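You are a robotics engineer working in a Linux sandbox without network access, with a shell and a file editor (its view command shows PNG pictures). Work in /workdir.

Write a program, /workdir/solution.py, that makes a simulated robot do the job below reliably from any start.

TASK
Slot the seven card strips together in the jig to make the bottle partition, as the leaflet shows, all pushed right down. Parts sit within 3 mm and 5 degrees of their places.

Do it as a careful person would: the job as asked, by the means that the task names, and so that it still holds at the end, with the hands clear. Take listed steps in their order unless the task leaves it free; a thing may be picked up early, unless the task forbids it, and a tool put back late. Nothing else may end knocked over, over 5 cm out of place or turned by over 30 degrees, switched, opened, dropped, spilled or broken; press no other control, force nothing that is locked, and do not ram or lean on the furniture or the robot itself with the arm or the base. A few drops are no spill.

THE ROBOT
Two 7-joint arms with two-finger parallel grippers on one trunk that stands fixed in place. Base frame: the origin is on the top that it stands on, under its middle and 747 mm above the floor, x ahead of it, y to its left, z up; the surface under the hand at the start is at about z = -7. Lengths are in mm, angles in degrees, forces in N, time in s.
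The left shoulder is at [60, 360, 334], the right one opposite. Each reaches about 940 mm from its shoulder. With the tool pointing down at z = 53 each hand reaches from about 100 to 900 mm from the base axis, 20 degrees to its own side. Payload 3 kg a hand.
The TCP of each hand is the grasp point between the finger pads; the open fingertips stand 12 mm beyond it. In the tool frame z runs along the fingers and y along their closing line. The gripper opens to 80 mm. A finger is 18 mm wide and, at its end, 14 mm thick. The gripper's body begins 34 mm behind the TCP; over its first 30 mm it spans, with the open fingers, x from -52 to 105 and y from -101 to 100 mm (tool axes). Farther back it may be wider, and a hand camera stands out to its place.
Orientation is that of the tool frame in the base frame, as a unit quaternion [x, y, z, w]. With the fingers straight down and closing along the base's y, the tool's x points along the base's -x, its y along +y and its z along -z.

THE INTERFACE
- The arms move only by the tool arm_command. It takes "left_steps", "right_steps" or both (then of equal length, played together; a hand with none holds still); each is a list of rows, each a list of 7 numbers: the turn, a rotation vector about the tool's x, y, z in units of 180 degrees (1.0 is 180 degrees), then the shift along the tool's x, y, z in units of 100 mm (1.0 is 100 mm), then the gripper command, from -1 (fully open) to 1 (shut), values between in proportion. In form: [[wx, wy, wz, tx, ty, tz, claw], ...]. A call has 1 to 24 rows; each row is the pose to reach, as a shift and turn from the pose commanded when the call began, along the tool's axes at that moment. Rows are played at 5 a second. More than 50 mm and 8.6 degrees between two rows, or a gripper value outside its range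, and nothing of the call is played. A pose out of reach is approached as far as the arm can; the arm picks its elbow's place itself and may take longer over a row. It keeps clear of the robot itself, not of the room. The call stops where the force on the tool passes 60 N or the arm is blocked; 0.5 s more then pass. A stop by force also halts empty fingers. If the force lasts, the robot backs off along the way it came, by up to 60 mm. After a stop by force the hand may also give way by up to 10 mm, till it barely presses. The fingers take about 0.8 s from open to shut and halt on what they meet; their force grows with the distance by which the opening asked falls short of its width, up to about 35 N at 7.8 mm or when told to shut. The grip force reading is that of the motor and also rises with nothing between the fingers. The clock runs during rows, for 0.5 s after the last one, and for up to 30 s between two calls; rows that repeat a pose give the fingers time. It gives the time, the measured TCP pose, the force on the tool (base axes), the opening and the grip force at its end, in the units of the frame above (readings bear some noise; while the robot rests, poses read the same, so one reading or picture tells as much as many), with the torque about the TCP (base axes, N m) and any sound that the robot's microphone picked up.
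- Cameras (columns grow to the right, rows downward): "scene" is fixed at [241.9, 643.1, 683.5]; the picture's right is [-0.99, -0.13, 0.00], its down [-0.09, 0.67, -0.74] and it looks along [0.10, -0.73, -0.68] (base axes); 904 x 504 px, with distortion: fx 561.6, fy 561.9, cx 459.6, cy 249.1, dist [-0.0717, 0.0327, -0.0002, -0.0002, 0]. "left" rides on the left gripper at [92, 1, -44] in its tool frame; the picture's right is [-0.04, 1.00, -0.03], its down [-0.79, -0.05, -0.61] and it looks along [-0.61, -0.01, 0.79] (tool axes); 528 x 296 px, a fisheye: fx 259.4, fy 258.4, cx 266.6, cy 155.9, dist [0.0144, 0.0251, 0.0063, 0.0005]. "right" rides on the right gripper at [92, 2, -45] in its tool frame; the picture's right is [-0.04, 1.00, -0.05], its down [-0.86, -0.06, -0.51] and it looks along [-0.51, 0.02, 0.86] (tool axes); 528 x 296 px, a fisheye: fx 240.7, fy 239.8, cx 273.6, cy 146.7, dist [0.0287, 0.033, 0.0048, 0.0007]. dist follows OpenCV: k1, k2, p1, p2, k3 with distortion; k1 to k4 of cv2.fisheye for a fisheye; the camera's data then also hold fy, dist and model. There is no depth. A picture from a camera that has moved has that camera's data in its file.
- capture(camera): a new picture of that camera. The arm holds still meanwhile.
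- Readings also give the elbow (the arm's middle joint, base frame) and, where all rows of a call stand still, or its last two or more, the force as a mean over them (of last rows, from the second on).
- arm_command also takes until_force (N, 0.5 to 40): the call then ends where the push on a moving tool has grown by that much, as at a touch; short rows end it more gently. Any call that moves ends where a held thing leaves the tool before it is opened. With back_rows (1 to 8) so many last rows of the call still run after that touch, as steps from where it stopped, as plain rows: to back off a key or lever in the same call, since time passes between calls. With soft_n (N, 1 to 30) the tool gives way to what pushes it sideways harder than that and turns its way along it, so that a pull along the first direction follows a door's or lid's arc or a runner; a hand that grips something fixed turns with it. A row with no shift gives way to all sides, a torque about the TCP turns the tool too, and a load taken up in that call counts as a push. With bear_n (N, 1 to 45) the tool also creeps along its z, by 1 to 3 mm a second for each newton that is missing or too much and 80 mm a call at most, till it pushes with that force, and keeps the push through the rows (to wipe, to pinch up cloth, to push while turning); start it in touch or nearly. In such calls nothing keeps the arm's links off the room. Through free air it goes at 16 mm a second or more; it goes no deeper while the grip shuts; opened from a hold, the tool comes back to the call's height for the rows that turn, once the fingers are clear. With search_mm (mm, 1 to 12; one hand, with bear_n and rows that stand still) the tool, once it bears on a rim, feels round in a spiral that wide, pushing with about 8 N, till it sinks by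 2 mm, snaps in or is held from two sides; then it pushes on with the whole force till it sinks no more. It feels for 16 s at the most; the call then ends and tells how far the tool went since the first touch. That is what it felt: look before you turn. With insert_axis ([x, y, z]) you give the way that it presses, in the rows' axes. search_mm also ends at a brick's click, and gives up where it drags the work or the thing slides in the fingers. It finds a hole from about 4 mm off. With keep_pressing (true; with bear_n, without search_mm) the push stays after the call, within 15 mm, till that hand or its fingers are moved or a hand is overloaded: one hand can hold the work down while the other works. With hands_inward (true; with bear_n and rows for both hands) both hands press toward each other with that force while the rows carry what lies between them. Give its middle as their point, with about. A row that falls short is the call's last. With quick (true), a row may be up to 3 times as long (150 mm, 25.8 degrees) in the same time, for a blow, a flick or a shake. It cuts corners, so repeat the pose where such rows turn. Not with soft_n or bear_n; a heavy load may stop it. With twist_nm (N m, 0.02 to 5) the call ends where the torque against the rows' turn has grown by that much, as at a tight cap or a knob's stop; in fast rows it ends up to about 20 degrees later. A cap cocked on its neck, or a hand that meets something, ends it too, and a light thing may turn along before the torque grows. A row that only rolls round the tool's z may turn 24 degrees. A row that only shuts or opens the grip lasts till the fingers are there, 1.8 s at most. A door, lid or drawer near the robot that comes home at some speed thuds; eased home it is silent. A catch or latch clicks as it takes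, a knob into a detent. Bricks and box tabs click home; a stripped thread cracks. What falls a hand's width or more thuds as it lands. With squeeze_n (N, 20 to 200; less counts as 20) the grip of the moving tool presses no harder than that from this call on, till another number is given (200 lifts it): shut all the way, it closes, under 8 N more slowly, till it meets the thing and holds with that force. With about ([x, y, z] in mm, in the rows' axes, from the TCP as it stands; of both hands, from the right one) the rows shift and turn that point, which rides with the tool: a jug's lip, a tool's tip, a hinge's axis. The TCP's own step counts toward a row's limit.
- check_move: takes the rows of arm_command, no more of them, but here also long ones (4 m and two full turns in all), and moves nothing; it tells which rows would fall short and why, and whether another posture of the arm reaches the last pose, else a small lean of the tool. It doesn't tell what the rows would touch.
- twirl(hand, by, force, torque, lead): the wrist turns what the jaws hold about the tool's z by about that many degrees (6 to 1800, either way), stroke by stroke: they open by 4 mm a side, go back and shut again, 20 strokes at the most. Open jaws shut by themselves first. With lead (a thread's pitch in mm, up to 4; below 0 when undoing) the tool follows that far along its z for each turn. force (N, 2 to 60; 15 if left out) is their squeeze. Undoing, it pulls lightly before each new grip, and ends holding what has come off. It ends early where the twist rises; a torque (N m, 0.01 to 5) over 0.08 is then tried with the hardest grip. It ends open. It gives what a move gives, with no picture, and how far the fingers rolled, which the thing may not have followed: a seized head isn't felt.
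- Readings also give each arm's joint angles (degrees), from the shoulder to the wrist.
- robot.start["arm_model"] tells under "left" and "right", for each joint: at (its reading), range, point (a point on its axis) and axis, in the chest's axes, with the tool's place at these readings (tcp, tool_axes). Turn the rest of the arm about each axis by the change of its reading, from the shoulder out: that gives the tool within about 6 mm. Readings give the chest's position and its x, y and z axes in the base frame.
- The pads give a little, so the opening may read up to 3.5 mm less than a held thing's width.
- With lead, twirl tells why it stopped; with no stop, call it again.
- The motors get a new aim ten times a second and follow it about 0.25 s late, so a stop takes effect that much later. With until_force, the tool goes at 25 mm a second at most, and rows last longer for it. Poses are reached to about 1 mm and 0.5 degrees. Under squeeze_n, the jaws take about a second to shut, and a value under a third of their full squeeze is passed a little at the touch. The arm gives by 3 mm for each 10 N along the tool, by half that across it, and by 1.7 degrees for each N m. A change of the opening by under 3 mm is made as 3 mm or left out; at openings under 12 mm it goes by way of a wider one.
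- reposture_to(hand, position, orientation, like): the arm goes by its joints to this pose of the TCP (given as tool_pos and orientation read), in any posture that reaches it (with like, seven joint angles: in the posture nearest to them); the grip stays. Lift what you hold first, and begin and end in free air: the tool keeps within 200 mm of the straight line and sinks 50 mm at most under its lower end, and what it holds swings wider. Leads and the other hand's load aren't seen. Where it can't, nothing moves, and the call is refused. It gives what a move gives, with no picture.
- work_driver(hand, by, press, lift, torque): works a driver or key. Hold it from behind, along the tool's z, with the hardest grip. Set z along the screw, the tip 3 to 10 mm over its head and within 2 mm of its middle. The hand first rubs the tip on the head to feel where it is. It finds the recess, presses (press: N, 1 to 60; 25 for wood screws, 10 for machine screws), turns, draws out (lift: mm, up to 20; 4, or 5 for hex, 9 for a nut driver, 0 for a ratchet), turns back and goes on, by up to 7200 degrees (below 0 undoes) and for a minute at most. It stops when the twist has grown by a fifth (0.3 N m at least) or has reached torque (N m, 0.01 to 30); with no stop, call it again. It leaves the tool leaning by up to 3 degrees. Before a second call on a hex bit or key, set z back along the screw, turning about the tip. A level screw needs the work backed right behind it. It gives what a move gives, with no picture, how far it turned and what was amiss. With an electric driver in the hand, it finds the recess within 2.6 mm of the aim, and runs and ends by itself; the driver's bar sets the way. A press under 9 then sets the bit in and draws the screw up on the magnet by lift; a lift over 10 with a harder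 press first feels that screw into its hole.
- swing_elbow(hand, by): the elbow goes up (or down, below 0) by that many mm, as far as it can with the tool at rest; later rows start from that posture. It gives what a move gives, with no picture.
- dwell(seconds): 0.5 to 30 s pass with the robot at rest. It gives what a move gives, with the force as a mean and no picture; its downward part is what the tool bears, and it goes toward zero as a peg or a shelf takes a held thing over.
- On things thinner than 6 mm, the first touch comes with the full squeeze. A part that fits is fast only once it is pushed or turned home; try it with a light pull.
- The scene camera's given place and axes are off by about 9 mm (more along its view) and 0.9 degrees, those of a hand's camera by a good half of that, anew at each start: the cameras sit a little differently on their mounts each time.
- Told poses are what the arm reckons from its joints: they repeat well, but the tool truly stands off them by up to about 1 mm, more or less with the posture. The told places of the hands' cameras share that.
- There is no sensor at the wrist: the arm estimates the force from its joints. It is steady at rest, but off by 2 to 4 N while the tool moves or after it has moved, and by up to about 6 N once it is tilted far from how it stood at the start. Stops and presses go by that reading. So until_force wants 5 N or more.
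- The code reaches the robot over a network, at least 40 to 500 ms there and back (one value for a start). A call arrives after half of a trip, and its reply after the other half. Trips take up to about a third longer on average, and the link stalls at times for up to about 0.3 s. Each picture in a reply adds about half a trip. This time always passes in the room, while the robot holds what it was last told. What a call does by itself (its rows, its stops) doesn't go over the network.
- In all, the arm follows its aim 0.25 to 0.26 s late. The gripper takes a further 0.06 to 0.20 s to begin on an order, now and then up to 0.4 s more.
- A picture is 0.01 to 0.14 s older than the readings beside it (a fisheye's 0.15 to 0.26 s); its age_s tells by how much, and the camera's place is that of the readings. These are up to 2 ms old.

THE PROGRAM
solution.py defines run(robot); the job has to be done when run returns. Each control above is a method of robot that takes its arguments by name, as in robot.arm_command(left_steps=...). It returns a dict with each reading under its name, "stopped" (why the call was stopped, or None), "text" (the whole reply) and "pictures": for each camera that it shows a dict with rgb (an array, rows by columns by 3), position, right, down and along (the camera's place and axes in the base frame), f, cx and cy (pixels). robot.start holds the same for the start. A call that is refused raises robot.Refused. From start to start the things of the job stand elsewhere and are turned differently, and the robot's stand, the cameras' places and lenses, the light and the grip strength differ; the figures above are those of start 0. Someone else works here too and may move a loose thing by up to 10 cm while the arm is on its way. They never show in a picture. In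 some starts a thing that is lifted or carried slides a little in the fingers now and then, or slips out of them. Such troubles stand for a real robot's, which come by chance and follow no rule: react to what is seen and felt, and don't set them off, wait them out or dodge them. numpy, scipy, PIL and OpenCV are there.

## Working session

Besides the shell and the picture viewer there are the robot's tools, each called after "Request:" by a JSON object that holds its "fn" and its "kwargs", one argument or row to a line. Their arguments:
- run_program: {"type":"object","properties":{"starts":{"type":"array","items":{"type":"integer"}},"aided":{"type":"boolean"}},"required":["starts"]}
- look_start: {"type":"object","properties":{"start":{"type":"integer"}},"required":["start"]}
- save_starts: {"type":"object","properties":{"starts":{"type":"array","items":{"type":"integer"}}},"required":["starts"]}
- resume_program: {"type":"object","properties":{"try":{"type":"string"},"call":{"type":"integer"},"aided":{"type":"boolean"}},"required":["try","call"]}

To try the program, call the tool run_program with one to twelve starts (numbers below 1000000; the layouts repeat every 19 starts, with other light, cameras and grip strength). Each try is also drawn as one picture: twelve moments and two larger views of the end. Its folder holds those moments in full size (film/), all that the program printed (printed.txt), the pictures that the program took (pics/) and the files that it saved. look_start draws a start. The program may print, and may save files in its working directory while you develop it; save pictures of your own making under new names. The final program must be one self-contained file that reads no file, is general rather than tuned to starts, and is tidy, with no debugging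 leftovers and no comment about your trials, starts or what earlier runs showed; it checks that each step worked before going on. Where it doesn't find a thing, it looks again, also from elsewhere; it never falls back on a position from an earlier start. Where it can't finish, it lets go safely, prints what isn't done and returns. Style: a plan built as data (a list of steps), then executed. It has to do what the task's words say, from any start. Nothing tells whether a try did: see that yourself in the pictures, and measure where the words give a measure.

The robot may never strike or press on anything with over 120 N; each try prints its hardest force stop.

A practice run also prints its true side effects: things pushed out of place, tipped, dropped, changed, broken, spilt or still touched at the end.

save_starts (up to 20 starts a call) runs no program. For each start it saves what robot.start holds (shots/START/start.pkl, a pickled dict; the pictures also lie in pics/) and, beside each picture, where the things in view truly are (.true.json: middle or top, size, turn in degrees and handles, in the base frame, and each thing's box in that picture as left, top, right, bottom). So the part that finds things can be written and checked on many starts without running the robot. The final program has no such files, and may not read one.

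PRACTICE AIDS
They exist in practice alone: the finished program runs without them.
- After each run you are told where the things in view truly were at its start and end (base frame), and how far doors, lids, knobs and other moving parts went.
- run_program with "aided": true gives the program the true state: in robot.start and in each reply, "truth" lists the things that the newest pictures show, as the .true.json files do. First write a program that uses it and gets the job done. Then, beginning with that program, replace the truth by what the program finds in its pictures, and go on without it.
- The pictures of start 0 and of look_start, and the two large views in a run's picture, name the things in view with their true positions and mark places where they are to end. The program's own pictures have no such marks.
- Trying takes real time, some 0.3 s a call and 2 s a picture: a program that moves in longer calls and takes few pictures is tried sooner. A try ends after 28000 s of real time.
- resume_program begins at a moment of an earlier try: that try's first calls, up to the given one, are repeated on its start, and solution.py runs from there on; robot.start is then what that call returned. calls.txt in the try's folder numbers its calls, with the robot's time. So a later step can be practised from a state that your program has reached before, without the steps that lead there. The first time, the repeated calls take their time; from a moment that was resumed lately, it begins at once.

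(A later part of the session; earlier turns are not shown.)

```bash
cd /workdir && ls && wc -l src/* && cat src/00_head.py src/10_arm.py src/20_view.py src/30_parts.py
```

```text
dev
old
pics
runs
shots
solution.py
src
src_v1
start0
v
   89 src/00_head.py
  176 src/10_arm.py
  126 src/20_view.py
  152 src/30_parts.py
   87 src/40_jig.py
   57 src/50_strips.py
  108 src/55_fallen.py
  165 src/60_hand.py
  119 src/70_load.py
  238 src/75_rescue.py
  275 src/80_job.py
 1592 total
"""Slot seven card strips together in a jig to make a bottle partition."""
import itertools
from contextlib import suppress
from dataclasses import dataclass, replace
from functools import cached_property
from typing import Callable

import cv2
import numpy as np
from scipy.ndimage import gaussian_filter1d, grey_erosion
from scipy.spatial.transform import Rotation

UP = np.array([0.0, 0.0, 1.0])


class Trouble(Exception):
    """A step did not work out."""


class OutOfReach(Trouble):
    """An arm fell short of a pose."""


def turn(axes, degrees):
    return Rotation.from_euler(axes, degrees, degrees=True).as_matrix()


def spin(vector):
    return Rotation.from_rotvec(vector, degrees=True).as_matrix()


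def spin_of(matrix):
    return Rotation.from_matrix(matrix).as_rotvec(degrees=True)


def wrap(degrees):
    return (degrees + 180.0) % 360.0 - 180.0


def norm(vectors):
    return np.linalg.norm(vectors, axis=-1)


def around(reach, step):
    """Even steps to both sides of zero."""
    return step * np.arange(-(reach // step), reach // step + 1)


def grid(*ranges):
    """Every combination of the given values, one to a row."""
    return np.stack(np.meshgrid(*ranges, indexing="ij"), -1).reshape(-1, len(ranges)).astype(float)


@dataclass(frozen=True, eq=False)
class Frame:
    """Where a thing is: its origin, its axes as columns, and its size against nominal."""
    at: np.ndarray
    axes: np.ndarray
    scale: float = 1.0

    @classmethod
    def level(cls, at, yaw=0.0, scale=1.0):
        return cls(np.array(at, float), turn("z", yaw), scale)

    @property
    def yaw(self):
        return np.degrees(np.arctan2(self.axes[1, 0], self.axes[0, 0]))

    @property
    def inverse(self):
        return Frame(-self.at @ self.axes / self.scale, self.axes.T, 1.0 / self.scale)

    def point(self, own):
        return self.at + self.scale * np.asarray(own, float) @ self.axes.T

    def __matmul__(self, inner):
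        return Frame(self.point(inner.at), self.axes @ inner.axes, self.scale * inner.scale)

    def nudged(self, change, pivot=(0.0, 0.0, 0.0)):
        """Shifted by three numbers and turned by three more, in its own axes and about its own point."""
        axes = spin(change[3:])
        return self @ Frame(np.add(change[:3], pivot) - axes @ pivot, axes)

    def change_to(self, other):
        step = self.inverse @ other
        return np.concatenate([step.at, spin_of(step.axes)])


ORIGIN = Frame.level([0, 0, 0])

# ---------------------------------------------------------------- the arms

FINGERS_DOWN = np.diag([-1.0, 1.0, -1.0])
FINGERTIP = 12.0                 # beyond the TCP
GIVE = 0.33                      # mm along the tool for each newton
WRIST_BACK, WRIST_ASIDE = 207.0, 88.0
EASY_SPAN = (245.0, 670.0)       # shoulder to wrist, well within the elbow's range
FULL_SPAN = (195.0, 705.0)
ROLL_MIDDLE, ROLL_PLAY = -45.0, 140.0    # the last joint's range, less a margin
CRUISE_Z = 350.0                 # above all that stands on the table


@dataclass(frozen=True)
class Pose:
    """A tool pose. The heading runs from the hand's camera to its fingers; pitch lifts the camera."""
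    at: np.ndarray
    heading: float
    pitch: float = 0.0
    bank: float = 0.0

    @classmethod
    def of(cls, at, axes):
        heading, pitch, bank = Rotation.from_matrix(axes @ FINGERS_DOWN).as_euler("ZYX", degrees=True)
        return cls(np.array(at, float), heading, pitch, bank)

    @property
    def axes(self):
        return turn("ZYX", [self.heading, self.pitch, self.bank]) @ FINGERS_DOWN

    @property
    def frame(self):
        return Frame(self.at, self.axes)

    def shifted(self, by):
        return replace(self, at=self.at + by)

    def raised(self, by):
        return self.shifted(by * UP)

    def at_height(self, z):
        return self.raised(z - self.at[2])


class Arm:
    """One arm: its readings, its reach and its moves."""

    def __init__(self, robot, side):
        self.robot, self.side = robot, side
        self.sign = 1.0 if side == "left" else -1.0
        start = robot.start
        self.shoulder = np.add(start["chest position"], start["arm_model"][side]["point"][0])
        self.read(start)
        self.aim = self.pose
        self.opening = self.gap

    def read(self, reply):
        def own(name):
            return reply[f"{self.side}_{name}"]
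        self.pose = Pose.of(own("tool_pos"), Rotation.from_quat(own("orientation")).as_matrix())
        self.force = np.array(own("wrist_force"), float)
        self.gap = own("finger_gap")
        self.joints = own("joint angles")
        self.elbow = np.array(own("elbow"), float)

    @property
    def holds(self):
        return self.opening == 0.0 and self.gap > 0.25

    def wrist_offset(self, pose):
        return pose.at - WRIST_BACK * pose.axes[:, 2] - self.shoulder

    def span(self, pose):
        """Distance from shoulder to wrist with the elbow up."""
        offset, axis = self.wrist_offset(pose), pose.axes[:, 2]
        along = offset @ axis
        return np.hypot(along, norm(offset - along * axis) - WRIST_ASIDE)

    def bearing(self, pose):
        offset = self.wrist_offset(pose)
        return np.degrees(np.arctan2(offset[1], offset[0]))

    def roll(self, pose):
        """How far the last joint stands from the middle of its range."""
        return wrap(self.sign * (pose.heading - self.bearing(pose)) - ROLL_MIDDLE)

    def strain(self, pose):
        """0 for an easy pose, 1 at the edge of the reach, more beyond it."""
        span = self.span(pose)
        return max(0.0, (EASY_SPAN[0] - span) / (EASY_SPAN[0] - FULL_SPAN[0]),
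                   (span - EASY_SPAN[1]) / (FULL_SPAN[1] - EASY_SPAN[1]),
                   (abs(self.roll(pose)) - ROLL_PLAY) / 15.0 + 1.0)

    def within(self, pose, low=EASY_SPAN[0], high=EASY_SPAN[1]):
        """The pose, moved toward or away from the shoulder till the span is within the limits."""
        for _ in range(6):
            span = self.span(pose)
            pose = pose.shifted(turn("z", self.bearing(pose))[:, 0] * (np.clip(span, low, high) - span))
        return pose

    def play(self, poses, **options):
        """Go through the poses. Returns why the arm stopped early, or None."""
        for first in range(0, len(poses), 20):
            part, origin, axes = poses[first:first + 20], self.aim, self.aim.axes
            rows = [[*map(float, spin_of(axes.T @ pose.axes) / 180.0),
                     *map(float, axes.T @ (pose.at - origin.at) / 100.0),
                     float(np.clip(1.0 - self.opening / 40.0, -1.0, 1.0))] for pose in part]
            reply = self.robot.arm_command(**{f"{self.side}_steps": rows}, **options)
            self.read(reply)
            self.aim = part[-1]
            if reply["stopped"]:
                way = self.aim.at - origin.at
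                got = np.clip((self.pose.at - origin.at) @ way / max(way @ way, 1e-6), 0.0, 1.0)
                self.aim = replace(self.pose, at=origin.at + got * way)
            self.follow_readings(bool(reply["stopped"]))
            if reply["stopped"]:
                return reply["stopped"]
        return None

    def follow_readings(self, stopped):
        """Keep the reckoned aim near the readings, unless a load holds the arm off its aim."""
        if norm(self.force) > 4.0 and not stopped:
            return
        miss = self.pose.at - self.aim.at
        twist = spin_of(self.pose.axes @ self.aim.axes.T)
        share = 1.0 if norm(miss) > 3.0 or norm(twist) > 1.5 else 0.25
        self.aim = Pose.of(self.aim.at + share * miss, spin(share * twist) @ self.aim.axes)

    def path(self, goal, step):
        """Poses along a line to the goal, turning the way the wrist can and skirting the shoulder."""
        origin = self.aim
        swing = self.sign * (self.roll(goal) - self.roll(origin)) + wrap(self.bearing(goal) - self.bearing(origin))
        angles = np.array([swing, goal.pitch - origin.pitch, goal.bank - origin.bank])
        count = int(max(norm(goal.at - origin.at) / step, norm(angles) / 7.0)) + 1
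        nearest = min(EASY_SPAN[0], self.span(origin) - 3.0, self.span(goal) - 3.0)
        begin = np.array([origin.heading, origin.pitch, origin.bank])
        poses = [Pose(origin.at + (goal.at - origin.at) * k, *(begin + angles * k))
                 for k in np.arange(1, count + 1) / count]
        if norm((goal.at - origin.at)[:2]) < 30.0:
            return poses
        return [self.cleared(self.within(pose, nearest, np.inf)) for pose in poses[:-1]] + poses[-1:]

    def cleared(self, pose):
        return pose

    def go(self, goal, step=30.0):
        """Move through free air, and make sure of the arrival."""
        for _ in range(3):
            stopped = self.play(self.path(goal, step) + [goal])
            if stopped:
                raise Trouble(f"the {self.side} arm was stopped: {stopped.split('): ')[-1]}")
            if norm(self.pose.at - goal.at) < 2.5 and norm(spin_of(self.pose.axes @ goal.axes.T)) < 1.5:
                return
        raise OutOfReach(f"the {self.side} arm does not reach {goal.at.round()}")

    def feel(self, goal, force, step=4.0):
        """Move slowly toward the goal. True if the force ended the move."""
        return bool(self.play(self.path(goal, step), until_force=force))

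    def set_jaws(self, opening):
        self.opening = opening
        self.play([self.aim] * 3)

    def lift_elbow(self):
        """Bring the elbow back up if it has wandered to the side."""
        across = turn("z", self.bearing(self.pose))[:, 1]
        if abs((self.elbow - self.shoulder) @ across) > 90.0:
            self.read(self.robot.swing_elbow(hand=self.side, by=200.0))

    def park(self, bearing=35.0):
        """Take the hand up high, and so far round to the arm's own side."""
        rest = Pose(self.shoulder + turn("z", self.sign * bearing)[:, 0] * 400.0, 0.0).at_height(CRUISE_Z)
        if norm(self.aim.at - rest.at) > 10.0:
            if self.aim.at[2] < CRUISE_Z - 10.0:
                self.go(self.within(self.aim.at_height(CRUISE_Z)), 45.0)
            self.go(rest, 40.0)


# ---------------------------------------------------------------- shapes, in mm at nominal size

@dataclass(frozen=True, eq=False)
class Shape:
    """A body as its edges (n, 2, 3) and as convex blocks, each a set of planes (k, 4)."""
    edges: np.ndarray
    blocks: tuple

    def __add__(self, other):
        return Shape(np.concatenate([self.edges, other.edges]), self.blocks + other.blocks)

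    def placed(self, frame):
        def move(planes):
            normals = planes[:, :3] @ frame.axes.T
            return np.column_stack([normals, frame.scale * planes[:, 3] + normals @ frame.at])
        return Shape(frame.point(self.edges), tuple(map(move, self.blocks)))

    def distance(self, points):
        """About how far the points lie outside the body."""
        return np.min([(planes[:, :3] @ points.T - planes[:, 3:]).max(0) for planes in self.blocks], axis=0)

    def hides(self, eye, points, margin=-0.05):
        """Which points lie behind the body (grown by the margin) as seen from the eye."""
        hidden = np.zeros(len(points), bool)
        for planes in self.blocks:
            room = planes[:, 3] + margin - planes[:, :3] @ eye
            rate = (points - eye) @ planes[:, :3].T
            share = room / np.where(np.abs(rate) < 1e-9, 1e-9, rate)
            enter = np.where(rate <= -1e-9, share, 0.0).max(1)
            leave = np.where(rate > -1e-9, share, 1.0).min(1)
            hidden |= np.maximum(enter, 0.0) < np.minimum(leave, 1.0)
        return hidden


NOTHING = Shape(np.zeros((0, 2, 3)), ())


def prism(outline, axis, low, high):
    """An outline in the two other axes, drawn out along one axis. It hides what its hull hides."""
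    outline = np.array(outline, float)
    low, high = sorted((low, high))
    first, second = np.insert(outline, axis, low, 1), np.insert(outline, axis, high, 1)
    edges = np.concatenate([np.stack(pair, 1) for pair in (
        (first, np.roll(first, -1, 0)), (second, np.roll(second, -1, 0)), (first, second))])
    hull = outline[cv2.convexHull(outline.astype(np.float32), returnPoints=False)[:, 0]]
    sides = np.roll(hull, -1, 0) - hull
    normals = np.column_stack([sides[:, 1], -sides[:, 0]]) / norm(sides)[:, None]
    normals *= np.sign(np.sum(normals * (hull - hull.mean(0)), 1))[:, None]
    walls = np.column_stack([np.insert(normals, axis, 0.0, 1), np.sum(normals * hull, 1)])
    caps = [[*np.eye(3)[axis], high], [*-np.eye(3)[axis], -low]]
    return Shape(edges, (np.vstack([walls, caps]),))


def box(xs, ys, zs):
    return prism([(xs[0], ys[0]), (xs[1], ys[0]), (xs[1], ys[1]), (xs[0], ys[1])], 2, *zs)


def dots(edges, counts):
    """So many points on each edge, and the edges' directions there."""
    edge = np.repeat(np.arange(len(counts)), counts)
    share = (np.arange(len(edge)) - (np.cumsum(counts) - counts)[edge] + 0.5) / counts[edge]
    ways = edges[edge, 1] - edges[edge, 0]
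    return edges[edge, 0] + share[:, None] * ways, ways / norm(ways)[:, None]


PITCH, HEIGHT, CARD = 38.0, 56.0, 2.0
LENGTH = {"long": 174.0, "short": 136.0}
SLOTS = {"long": (-57.0, -19.0, 19.0, 57.0), "short": (-38.0, 0.0, 38.0)}
PLATE = np.array([79.6, 109.8])          # half the jig's width and length
TABLE_Z, RACK_Z = -12.0, -3.5            # the table and the racks' floors, against the jig's floor
RACK_SLOTS = {"left": (-34.0, 0.0, 34.0), "right": (-51.0, -17.0, 17.0, 51.0)}


def comb(slots, end, foot, top, axis, low, high):
    """A row of teeth, with a chamfered slot for a strip between each two."""
    def flank(at, side):
        if abs(at) == end:
            return [(at, foot), (at, top)]
        return [(at + 1.4 * side, foot), (at + 1.4 * side, top - 4.0), (at + 3.8 * side, top)]
    marks = (-end, *slots, end)
    return sum((prism(flank(first, 1) + flank(second, -1)[::-1], axis, low, high)
                for first, second in zip(marks, marks[1:])), NOTHING)


def jig_shape():
    """The jig: a plate with a wall and a comb at each end. The long strips run along its y."""
    shape = box((-PLATE[0], PLATE[0]), (-PLATE[1], PLATE[1]), (TABLE_Z, 0.0))
    wall = np.array([(87.5, 0), (101, 0), (101, 24.3), (89.9, 24.3), (87.5, 20.2)])
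    for end in (1, -1):
        shape += prism(wall * [end, 1], 0, -57.9, 57.9)
        shape += comb((-PITCH, 0.0, PITCH), 57.9, 0.0, 20.2, 1, 73.0 * end, 87.5 * end)
    return shape


def rack_shape(slots, comb_x):
    """A rack: a plate with two combs. Its strips run along its x."""
    end = slots[-1] + 19.0
    return sum((comb(slots, end, RACK_Z, RACK_Z + 14.0, 0, x - 9.0, x + 9.0) for x in (comb_x, -comb_x)),
               box((-50.0, 50.0), (-end, end), (TABLE_Z, RACK_Z)))


def strip_shape(kind, thickness=CARD):
    """An upright strip about its middle: x along it, y through it."""
    half, top = LENGTH[kind] / 2, HEIGHT / 2
    notch = [(-4.6, top), (-1.3, top - 5), (-1.3, 0), (1.3, 0), (1.3, top - 5), (4.6, top)]
    outline = [(-half, top), *[(slot + x, z) for slot in SLOTS[kind] for x, z in notch],
               (half, top), (half, -top), (-half, -top)]
    return prism(np.array(outline) * [1, 1 if kind == "long" else -1], 1, -thickness / 2, thickness / 2)


def leaflet_depth(points):
    """How far points of the jig's frame lie within the room that is left for the leaflet, which leans behind it."""
    return points[..., 0] - 100.0 - 0.5 * (points[..., 2] - TABLE_Z)


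def finger_shape(gap):
    """Both fingers in the tool's frame, a little oversize."""
    side = np.array([(-0.5, 13), (16, 13), (29, -20), (29, -60), (-0.5, -60)]) + [gap / 2, 0]
    return prism(side, 0, -10, 10) + prism(side * [-1, 1], 0, -10, 10)


JIG = jig_shape()
RACKS = {"left": rack_shape(RACK_SLOTS["left"], 38.0), "right": rack_shape(RACK_SLOTS["right"], 19.0)}
STRIPS = {kind: strip_shape(kind) for kind in LENGTH}


# ---------------------------------------------------------------- pictures and edges

def told_camera(picture):
    return Frame(np.array(picture["position"], float),
                 np.column_stack([picture[key] for key in ("right", "down", "along")]))


class View:
    """A picture with its camera's frame, and the fingers that stand in its way."""

    def __init__(self, picture, camera, fingers=NOTHING):
        self.picture, self.camera, self.fingers = picture, camera, fingers

    @cached_property
    def image(self):
        """The picture with its dark parts lifted."""
        return 16.0 * np.sqrt(self.picture["rgb"].astype(np.float32) + 16.0)

    @cached_property
    def grain(self):
        """At each pixel, how clearly an edge runs there and which way, as a vector at twice its angle."""
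        smooth = cv2.GaussianBlur(self.image, None, 0.7)
        du, dv = (cv2.Scharr(smooth, -1, *order) / 32.0 for order in ((1, 0), (0, 1)))
        moments = np.dstack([(du * du - dv * dv).sum(-1), 2 * (du * dv).sum(-1), (du * du + dv * dv).sum(-1)])
        moments = cv2.GaussianBlur(moments, None, 0.7)
        busy = cv2.dilate(moments[..., 2], np.ones((5, 5)))
        return moments[..., :2] / (0.75 * moments[..., 2] + 0.25 * busy + 6.0)[..., None]

    def project(self, points):
        x, y, z = np.moveaxis(((points - self.camera.at) @ self.camera.axes).astype(points.dtype), -1, 0)
        lens, k = self.picture, self.picture["dist"]
        radius = np.sqrt(x * x + y * y) + 1e-6
        angle = np.arctan2(radius, z)
        if lens["model"] == "fisheye":
            square = np.minimum(angle, 1.4) ** 2
            out = angle * (1 + square * (k[0] + square * (k[1] + square * (k[2] + square * k[3]))))
        else:
            slope = np.tan(np.minimum(angle, 1.4))
            square = np.minimum(slope, 1.2) ** 2
            out = slope * (1 + square * (k[0] + square * (k[1] + square * k[4])))
        return np.stack([lens["cx"] + lens["f"] * out * x / radius, lens["cy"] + lens["fy"] * out * y / radius], -1)

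    def shows(self, pixels, margin=3.0):
        height, width = self.image.shape[:2]
        u, v = pixels[..., 0], pixels[..., 1]
        inside = (u > margin) & (u < width - 1 - margin) & (v > margin) & (v < height - 1 - margin)
        return inside & (np.hypot(u - self.picture["cx"], v - self.picture["cy"]) < self.picture["f"])

    def trace(self, points, ways):
        """Where edge points lie in the picture, and the edges' normals there."""
        pixels = self.project(points)
        du, dv = np.moveaxis(self.project(points + 0.5 * ways) - pixels, -1, 0)
        size = np.sqrt(du * du + dv * dv) + 1e-6
        return pixels, np.stack([-dv / size, du / size], -1)

    def clearness(self, points, ways):
        """How well the picture bears out edges through these points: 1 at best, about 0 by chance."""
        pixels, normals = self.trace(points, ways)
        (u, v), (first, second) = np.moveaxis(normals, -1, 0), np.moveaxis(look_up(self.grain, pixels), -1, 0)
        return (first * (u * u - v * v) + second * 2 * u * v) * self.shows(pixels)

    def sample(self, shape, frame, others=NOTHING, spacing=4.0):
        """Points some pixels apart, in the shape's own frame, on all of its edges that the view shows."""
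        ends = self.project(frame.point(shape.edges))
        points, ways = dots(shape.edges, np.minimum(norm(ends[:, 1] - ends[:, 0]) / spacing + 0.3, 120).astype(int))
        there = frame.point(points)
        seen = self.shows(self.project(there))
        seen &= ~shape.placed(frame).hides(self.camera.at, there)
        seen &= ~(others + self.fingers).hides(self.camera.at, there, 0.5)
        return points[seen], ways[seen]

    def colour_steps(self, pixels, normals, reach):
        """The colour step near each expected edge point: where it is, and how sure."""
        offsets = around(reach + 2.5, 0.5)
        along = np.stack([normals[:, 1], -normals[:, 0]], -1)
        across = pixels[:, None] + offsets[:, None] * normals[:, None]
        colours = np.mean([look_up(self.image, across + k * along[:, None]) for k in (-1.3, 0.0, 1.3)], axis=0)
        offset, height = peak(2.0 * norm(gaussian_filter1d(colours, 1.2, axis=1, order=1)), offsets, reach)
        return pixels + offset[:, None] * normals, np.clip((height - 2.0) / 6.0, 0.0, 1.0)


def look_up(image, pixels):
    flat = pixels.reshape(-1, 2).astype(np.float32)
    rows = np.resize(flat, (len(flat) // 512 + 1, 512, 2))
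    found = cv2.remap(image, rows, None, cv2.INTER_LINEAR, borderMode=cv2.BORDER_REPLICATE)
    return found.reshape(-1, image.shape[2])[:len(flat)].reshape(*pixels.shape[:-1], image.shape[2])


def peak(strength, offsets, reach):
    """The best peak of each row of edge strengths, nearer ones preferred: its offset and height."""
    before, middle, after = strength[:, :-2], strength[:, 1:-1], strength[:, 2:]
    inner = offsets[1:-1]
    worth = np.sqrt(middle) * np.exp(-0.5 * (inner / (0.7 * reach)) ** 2)
    worth *= (middle >= before) & (middle > after) & (np.abs(inner) <= reach)
    best = np.arange(len(strength)), worth.argmax(1)
    bend = np.minimum(before[best] - 2 * middle[best] + after[best], -1e-9)
    fine = np.clip(0.5 * (before[best] - after[best]) / bend, -0.5, 0.5)
    return inner[best[1]] + fine * (offsets[1] - offsets[0]), middle[best] * (worth[best] > 0)


def settle(misses, weights, values, spread, tolerance, rounds):
    """Robust least squares for values that are expected near zero. Returns them with their covariance."""
    for _ in range(rounds):
        now = misses(values)
        slopes = np.column_stack([(misses(values + 1e-3 * step) - now) / 1e-3 for step in np.diag(spread)])
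        trust = weights / (1.0 + (now / tolerance) ** 2) ** 2
        doubt = np.linalg.inv(slopes.T @ (slopes * trust[:, None]) + np.eye(len(values)))
        values = values - spread * (doubt @ (slopes.T @ (trust * now) + values / spread))
    return values, doubt * np.outer(spread, spread)


@dataclass(frozen=True, eq=False)
class Fit:
    frame: Frame
    doubt: np.ndarray        # covariance of the frame's six numbers
    support: float           # the share of the edges in view that the pictures show there


def fit_shape(views, shape, guess, spread, reaches, others=NOTHING, pivot=(0.0, 0.0, 0.0)):
    """Move the shape from the guess till its edges lie on those of the pictures."""
    def misses(values):
        frame = guess.nudged(values, pivot)
        return np.concatenate([np.sum((view.project(frame.point(points)) - found) * normals, 1)
                               for view, points, normals, found, _ in matches])

    def match(view, frame, reach):
        points, ways = view.sample(shape, frame, others)
        pixels, normals = view.trace(frame.point(points), ways @ frame.axes.T)
        return view, points, normals, *view.colour_steps(pixels, normals, reach)

    change = np.zeros(6)
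    for reach in reaches:
        matches = [match(view, guess.nudged(change, pivot), reach) for view in views]
        weights = np.concatenate([sure for *_, sure in matches])
        change, doubt = settle(misses, weights, change, np.array(spread, float), reach / 2, 2)
    support = np.sum(weights * (np.abs(misses(change)) < 0.8)) / max(len(weights), 30)
    return Fit(guess.nudged(change, pivot), doubt, support)


def rate(view, points, ways, guess, changes, pivot=(0.0, 0.0, 0.0)):
    """The mean clearness of the edge points for each change to the guess."""
    worth = np.zeros(len(changes))
    turns, which = np.unique(changes[:, 3:], axis=0, return_inverse=True)
    for number, vector in enumerate(turns):
        frame = guess.nudged([0.0, 0.0, 0.0, *vector], pivot)
        rows = np.flatnonzero(which.ravel() == number)
        for part in np.array_split(rows, len(rows) // 1000 + 1):
            there = frame.point(points) + (changes[part, :3] @ guess.axes.T)[:, None]
            worth[part] = view.clearness(np.float32(there), np.float32(ways @ frame.axes.T)).sum(1)
    return worth / max(len(points), 1)
```

```bash
cd /workdir && cat src/55_fallen.py src/60_hand.py
```

```text
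# ---------------------------------------------------------------- finding a strip that lies anyhow

def straightened(view, middle, known):
    """The view as a plain camera would take it when aimed at the middle, without the edges of known things."""
    ahead = (middle - view.camera.at) / norm(middle - view.camera.at)
    axes = Rotation.align_vectors(ahead, view.camera.axes[:, 2])[0].as_matrix() @ view.camera.axes
    focus, half = view.picture["f"], 200
    rays = grid(around(half, 1), around(half, 1), focus)[:, [1, 0, 2]].reshape(2 * half + 1, -1, 3)
    pixels = view.project(view.camera.at + rays @ axes.T)
    plain = View(dict(rgb=look_up(np.float32(view.picture["rgb"]), pixels), f=focus, fy=focus, cx=half, cy=half,
                      model="plain", dist=np.zeros(5)), replace(view.camera, axes=axes), view.fingers)
    blank = np.uint8(~view.shows(pixels))
    u, v = plain.project(plain.sample(known, ORIGIN, spacing=1.0)[0]).round().astype(int).T
    blank[v, u] = 1
    blank |= view.fingers.hides(view.camera.at, view.camera.at + rays.reshape(-1, 3) @ axes.T).reshape(blank.shape)
    plain.grain[cv2.dilate(blank, np.ones((3, 3))) > 0] = 0.0
    return plain


def long_lines(view, count=8, half=45):
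    """The clearest long straight edges of a plain view, each as the rays to its two ends."""
    angles, steps = np.radians(np.arange(0.0, 180.0, 1.5)), around(half, 1)
    window = grid(steps, steps)[:, ::-1].reshape(len(steps), -1, 2)
    worth, normals = np.zeros(view.grain.shape[:2]), np.zeros_like(view.grain)
    for angle in angles:
        normal = np.array([np.cos(angle), np.sin(angle)])
        stroke = np.clip(1.0 - np.abs(window @ normal), 0.0, 1.0) * (norm(window) < half)
        now = cv2.filter2D(view.grain @ np.float32([np.cos(2 * angle), np.sin(2 * angle)]), -1, stroke / stroke.sum(),
                           borderType=cv2.BORDER_CONSTANT)
        normals[now > worth] = normal
        worth = np.maximum(worth, now)
    pixels = np.dstack(np.indices(worth.shape)[::-1]) - view.picture["cx"]
    for _ in range(count):
        best = np.unravel_index(worth.argmax(), worth.shape)
        at, (u, v) = pixels[best], normals[best]
        worth[np.abs((pixels - at) @ [u, v]) < 3.0 + 0.05 * norm(pixels - at)] = 0.0
        yield np.array([[*(at + end * np.array([-v, u])), view.picture["f"]] for end in (-half, half)]) @ view.camera.axes.T


def lines_in_space(views):
    """Long edges on which the views agree, each as its two ends; the clearest first."""
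    heights = grid(*[np.arange(TABLE_Z, 100.0, 1.5)] * 2)
    shares, lines = np.linspace(0.0, 1.0, 14)[:, None], []
    for view in views:
        eye = view.camera.at
        for rays in long_lines(view):
            first, second = np.float32(eye + ((heights - eye[2]) / rays[:, 2]).T[..., None] * rays[:, None])
            ways = (second - first)[:, None]
            worth = sum(other.clearness(first[:, None] + np.float32(shares) * ways, ways / 100.0) for other in views).mean(1)
            best = worth.argmax()
            if leaflet_depth((first[best] + second[best]) / 2) < 0.0:
                lines.append((worth[best], first[best], second[best]))
    distinct = []
    for _, *ends in sorted(lines, key=lambda line: -line[0]):
        if all(norm(np.cross(np.array(ends) - first, second - first)).max() > 4.0 * norm(second - first)
               for first, second in distinct):
            distinct.append(ends)
    return distinct


def frames_on_line(views, kind, first, second, count=3):
    """The best frames for a strip that has one of its long edges on the line."""
    points, ways = outline_dots(kind)
    base = Frame((first + second) / 2, Rotation.align_vectors(second - first, [1.0, 0.0, 0.0])[0].as_matrix())
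    changes = grid(around(LENGTH[kind] / 2 - 15.0, 1.5), 0, 0, around(180.0, 3.0), 0, 0)
    for edge in (UP * HEIGHT / 2, -UP * HEIGHT / 2):
        worth = sum(rate(view, points - edge, ways, base, changes) for view in views)
        for _ in range(count):
            best = changes[worth.argmax()]
            worth[np.abs(wrap(changes[:, 3] - best[3])) < 15.0] = -np.inf
            yield base.nudged(best) @ Frame.level(-edge)


def best_nearby(views, strip):
    """The strip, shifted and turned a little in its plane to suit the views."""
    changes = grid(around(18.0, 1.5), 0, around(18.0, 1.5), 0, around(15.0, 1.5), 0)
    worth = sum(rate(view, *outline_dots(strip.kind), strip.frame, changes) for view in views)
    return Strip(strip.kind, strip.frame.nudged(changes[worth.argmax()]))


def evidence(views, strip, known):
    """How much the views speak for the strip, less what speaks against it: missing edges, or no room for it."""
    points, ways = outline_dots(strip.kind)
    worth = 0.0
    for view in views:
        face = np.sign(strip.frame.inverse.point(view.camera.at)[1]) * np.array([0.0, CARD / 2, 0.0])
        there = strip.frame.point(points + face)
        seen = view.shows(view.project(there)) & ~(known + view.fingers).hides(view.camera.at, there, 1.0)
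        worth += np.sum(view.clearness(there, ways @ strip.frame.axes.T)[seen] - 0.15)
    there = strip.frame.point(points)
    no_room = (known.distance(there) < -1.5) | (there[:, 2] < TABLE_Z - 1.5) | (leaflet_depth(there) > 15.0)
    return worth / len(views) - 0.5 * no_room.sum()


def find_fallen(views, kinds, middle, known, expected=()):
    """A strip in any position near the middle, or None."""
    plain = [straightened(view, middle, known) for view in views]
    guesses = [Strip(kind, frame) for line in lines_in_space(plain)[:6] for kind in kinds
               for frame in frames_on_line(plain, kind, *line)]
    guesses.sort(key=lambda strip: -evidence(plain, strip, known))
    guesses = guesses[:5] + [best_nearby(plain, strip) for strip in expected]
    fitted = [Strip(strip.kind, fit_shape(views, STRIPS[strip.kind], strip.frame, (3, 3, 3, 5, 3, 3), (3, 2, 2, 1.5),
                                          known).frame) for strip in guesses]
    best = max(fitted, key=lambda strip: evidence(plain, strip, known))
    DBG.update(plain=plain, worth=evidence(plain, best, known), best=best, guesses=[evidence(plain, strip, known) for strip in fitted])  #dev
    return best if evidence(plain, best, known) > 8.0 else None


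# ---------------------------------------------------------------- an arm with its camera, at the jig

# Corners of the hand and the wrist, in the tool's frame.
HAND_HULL = np.vstack([grid((-10, 10), (-55, 55), 12), grid((-32, 32), (-101, 101), -36), grid(-52, (-30, 30), -34),
                       grid(115, (-22, 22), (-32, -70)), grid((-50, 50), (-50, 50), (-110, -210))])
HAND_UNDERSIDE = np.vstack([grid(around(33, 6.5), around(102, 6.8), -34), grid((-52, -45, -38), around(30, 6), -34),
                            grid(np.arange(38, 116, 7), around(22, 7), -32)])
ARM_ROOM, TRUNK_ROOM = 105.0, 50.0      # to keep from the axes of the arms' bases and of the trunk
TRAVEL_Z, CARRY_Z = 105.0, 135.0        # the empty hand clears all strips, and so does a strip in the hand
JAWS = 14.0                             # an opening that fits between neighbouring strips

# Views that show a camera the jig: heading, slant of the line of sight, distance, and step to the side.
JIG_VIEWS = [(0, 8, 260, 0), (-45, 30, 215, 0), (-90, 0, 220, 0), (-135, 20, 215, 0), (-90, 38, 200, 0),
             (0, 12, 210, 130), (0, 38, 200, 0), (0, 12, 210, -130), (45, 15, 215, 0)]
SWAY = np.array([(1, 1), (0, 0), (-1, -1), (0, 0), (-1, 1), (0, 0), (1, -1), (0, 0)])


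class Hand(Arm):
    """An arm that looks and moves in the jig's frame."""

    def __init__(self, robot, side):
        super().__init__(robot, side)
        self.camera = self.pose.frame.inverse @ told_camera(robot.start["pictures"][side])
        self.eye = self.partner = None

    @property
    def jig(self):
        return self.eye.jig

    @property
    def tool(self):
        """The tool's frame in the jig's."""
        return self.jig.inverse @ self.pose.frame

    def evasions(self, pose):
        """The shifts that would keep the hand off the leaflet, the arms' bases and the trunk."""
        hull = pose.frame.point(HAND_HULL)
        low = ((hull - self.jig.at) @ self.jig.axes)[hull[:, 2] < CRUISE_Z - 35.0]
        yield -np.max(leaflet_depth(low), initial=0.0) * self.jig.axes[:, 0]
        for axis, room in ((self.shoulder, ARM_ROOM), (self.partner.shoulder, ARM_ROOM), (ORIGIN.at, TRUNK_ROOM)):
            away = min((hull - axis) * [1.0, 1.0, 0.0], key=norm)
            yield away * max(room / norm(away) - 1.0, 0.0)

    def overhang(self, pose):
        return sum(map(norm, self.evasions(pose)))

    def cleared(self, pose):
        return pose.shifted(sum(self.evasions(pose))) if self.eye else pose

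    def fits(self, pose, gap, obstacles):
        """Whether the arm reaches the pose, and the hand has room there with this opening."""
        x, share, z = grid((-9, -3, 3, 9), np.linspace(0, 1, 4), np.linspace(FINGERTIP, -30, 7)).T
        finger = np.column_stack([x, gap / 2 + share * np.interp(z, (-20, 0), (27, 14)), z])
        points = (self.jig.inverse @ pose.frame).point(np.vstack([finger, finger * [1, -1, 1], HAND_UNDERSIDE]))
        return self.strain(pose) < 0.9 and self.overhang(pose) < 5.0 and obstacles.distance(points).min() > 2.6

    def visit(self, goal):
        """Go to a pose over the work, with the other arm out of the way."""
        self.partner.park()
        floor = self.jig.at[2] + TRAVEL_Z
        if self.aim.at[2] < floor - 5.0:
            self.go(self.aim.at_height(floor), 20.0)
        if self.aim.at[2] > CRUISE_Z - 10.0:
            self.go(self.within(goal.at_height(CRUISE_Z)), 40.0)
        self.go(goal.at_height(max(goal.at[2], floor)))
        self.lift_elbow()

    def effort(self, pose):
        """How hard it is to get to the pose and to work there."""
        return (10.0 * self.strain(pose) + self.overhang(pose) + norm(pose.at - self.aim.at) / 200.0
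                + abs(self.roll(pose) - self.roll(self.aim)) / 180.0)

    def sway(self, goal, reach, **options):
        """Sink or rise to the goal while swaying across and along the jig."""
        rise = self.aim.at[2] - goal.at[2]
        self.play([goal.shifted(self.jig.axes[:, :2] @ (reach * side)).raised(rise * (1.0 - row / len(SWAY)))
                   for row, side in enumerate(SWAY, 1)], **options)

    def press(self, flush, force):
        """Bear down toward the pose with shut fingers, swaying if need be. Returns the height that is left."""
        self.opening = 0.0
        if norm((self.aim.at - flush.at)[:2]) > 2.2 * PITCH or self.aim.at[2] > flush.at[2] + 90.0:
            self.visit(flush.raised(50.0))
        self.go(flush.at_height(self.aim.at[2]))
        self.feel(flush.raised(-2.0), 7.0, 2.0)
        first = height = self.pose.at[2] - flush.at[2]
        for reach in (0.0, 1.5, 2.5, 2.5):
            self.sway(flush.at_height(self.aim.at[2]), np.array([0.0, reach]), bear_n=force)
            self.aim = flush.at_height(self.pose.at[2] - GIVE * self.force[2])
            height = self.pose.at[2] - flush.at[2]
            if height < 1.5:
                break
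        self.go(flush.raised(2.0 * first + 12.0), 10.0)
        return height

    def touch(self, near, force):
        """Lower the fingers onto what lies about at the pose, and bear on it. Returns the pose of the touch."""
        self.visit(near)
        if not self.feel(near.raised(10.0), 8.0):
            self.feel(near.raised(-15.0), 6.0, 1.5)
        self.play([self.aim] * 3, bear_n=force)
        self.aim = near.at_height(self.pose.at[2] - GIVE * self.force[2])
        return near.at_height(self.pose.at[2])

    def set_down(self, goal):
        """Stand the held strip down by feel, and let go of it."""
        if norm((self.aim.at - goal.at)[:2]) > 15.0 or abs(wrap(self.aim.heading - goal.heading)) > 10.0:
            self.go(self.aim.at_height(self.jig.at[2] + CARRY_Z), 15.0)
            self.visit(goal.at_height(self.aim.at[2]))
        if not self.feel(goal.raised(20.0), 8.0):
            self.feel(goal.raised(-15.0), 8.0, 2.0)
        self.set_jaws(JAWS)

    def let_go(self):
        """Put down whatever the hand still holds, right where it is."""
        if self.holds:
            self.set_down(self.aim.at_height(self.jig.at[2] + TABLE_Z + 3.0 * FINGERTIP))

    def picture(self):
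        self.play([self.aim])
        return self.robot.capture(camera=self.side)["pictures"][self.side]

    def view(self):
        return self.eye.view(self.picture(), self.pose.frame, self.gap)

    def gaze(self, target, heading, slant, distance, aside=0.0):
        """The pose that shows the camera a point of the jig's frame."""
        own_slant = np.degrees(np.arctan2(-self.camera.axes[0, 2], self.camera.axes[2, 2]))
        pose = Pose(self.jig.point(target), self.jig.yaw + heading, own_slant - slant)
        offset = turn("ZY", [pose.heading, -slant]) @ [0.0, aside, distance]
        return self.cleared(self.within(pose.shifted(offset - pose.axes @ self.camera.at)))

    def look(self, *sight):
        """A view from there, or None if the arm can't get there."""
        pose = self.gaze(*sight)
        if self.strain(pose) < 0.8 and self.overhang(pose) < 5.0:
            with suppress(OutOfReach):
                self.visit(pose)
                return self.view()
        return None

    def looks(self, target, sights):
        """Views of a point of the jig's frame. The sights are those of the left hand; the right one mirrors them."""
        views = [self.look(target, self.sign * heading, slant, distance, self.sign * aside)
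                 for heading, slant, distance, aside in sights]
        return [view for view in views if view]

    def study_jig(self, rough):
        """Look at the jig from all round, to learn the camera's mount and the jig's place. False if it isn't there."""
        self.eye = Eye(rough)
        for heading in (0.0, -45.0 * self.sign, -90.0 * self.sign):
            view = self.look(ORIGIN.at, heading, 8.0, 280.0)
            jig = view and spot_jig(view.picture, rough.at, 260.0, 3.0, (0.9, 0.95, 1.0, 1.05))
            if jig:
                break
        else:
            return False
        self.eye = Eye(jig)
        for heading, *sight in JIG_VIEWS:
            view = self.look(ORIGIN.at, self.sign * heading, *sight)
            if view:
                self.eye.learn(view)
        return len(self.eye.sightings) >= 5
```

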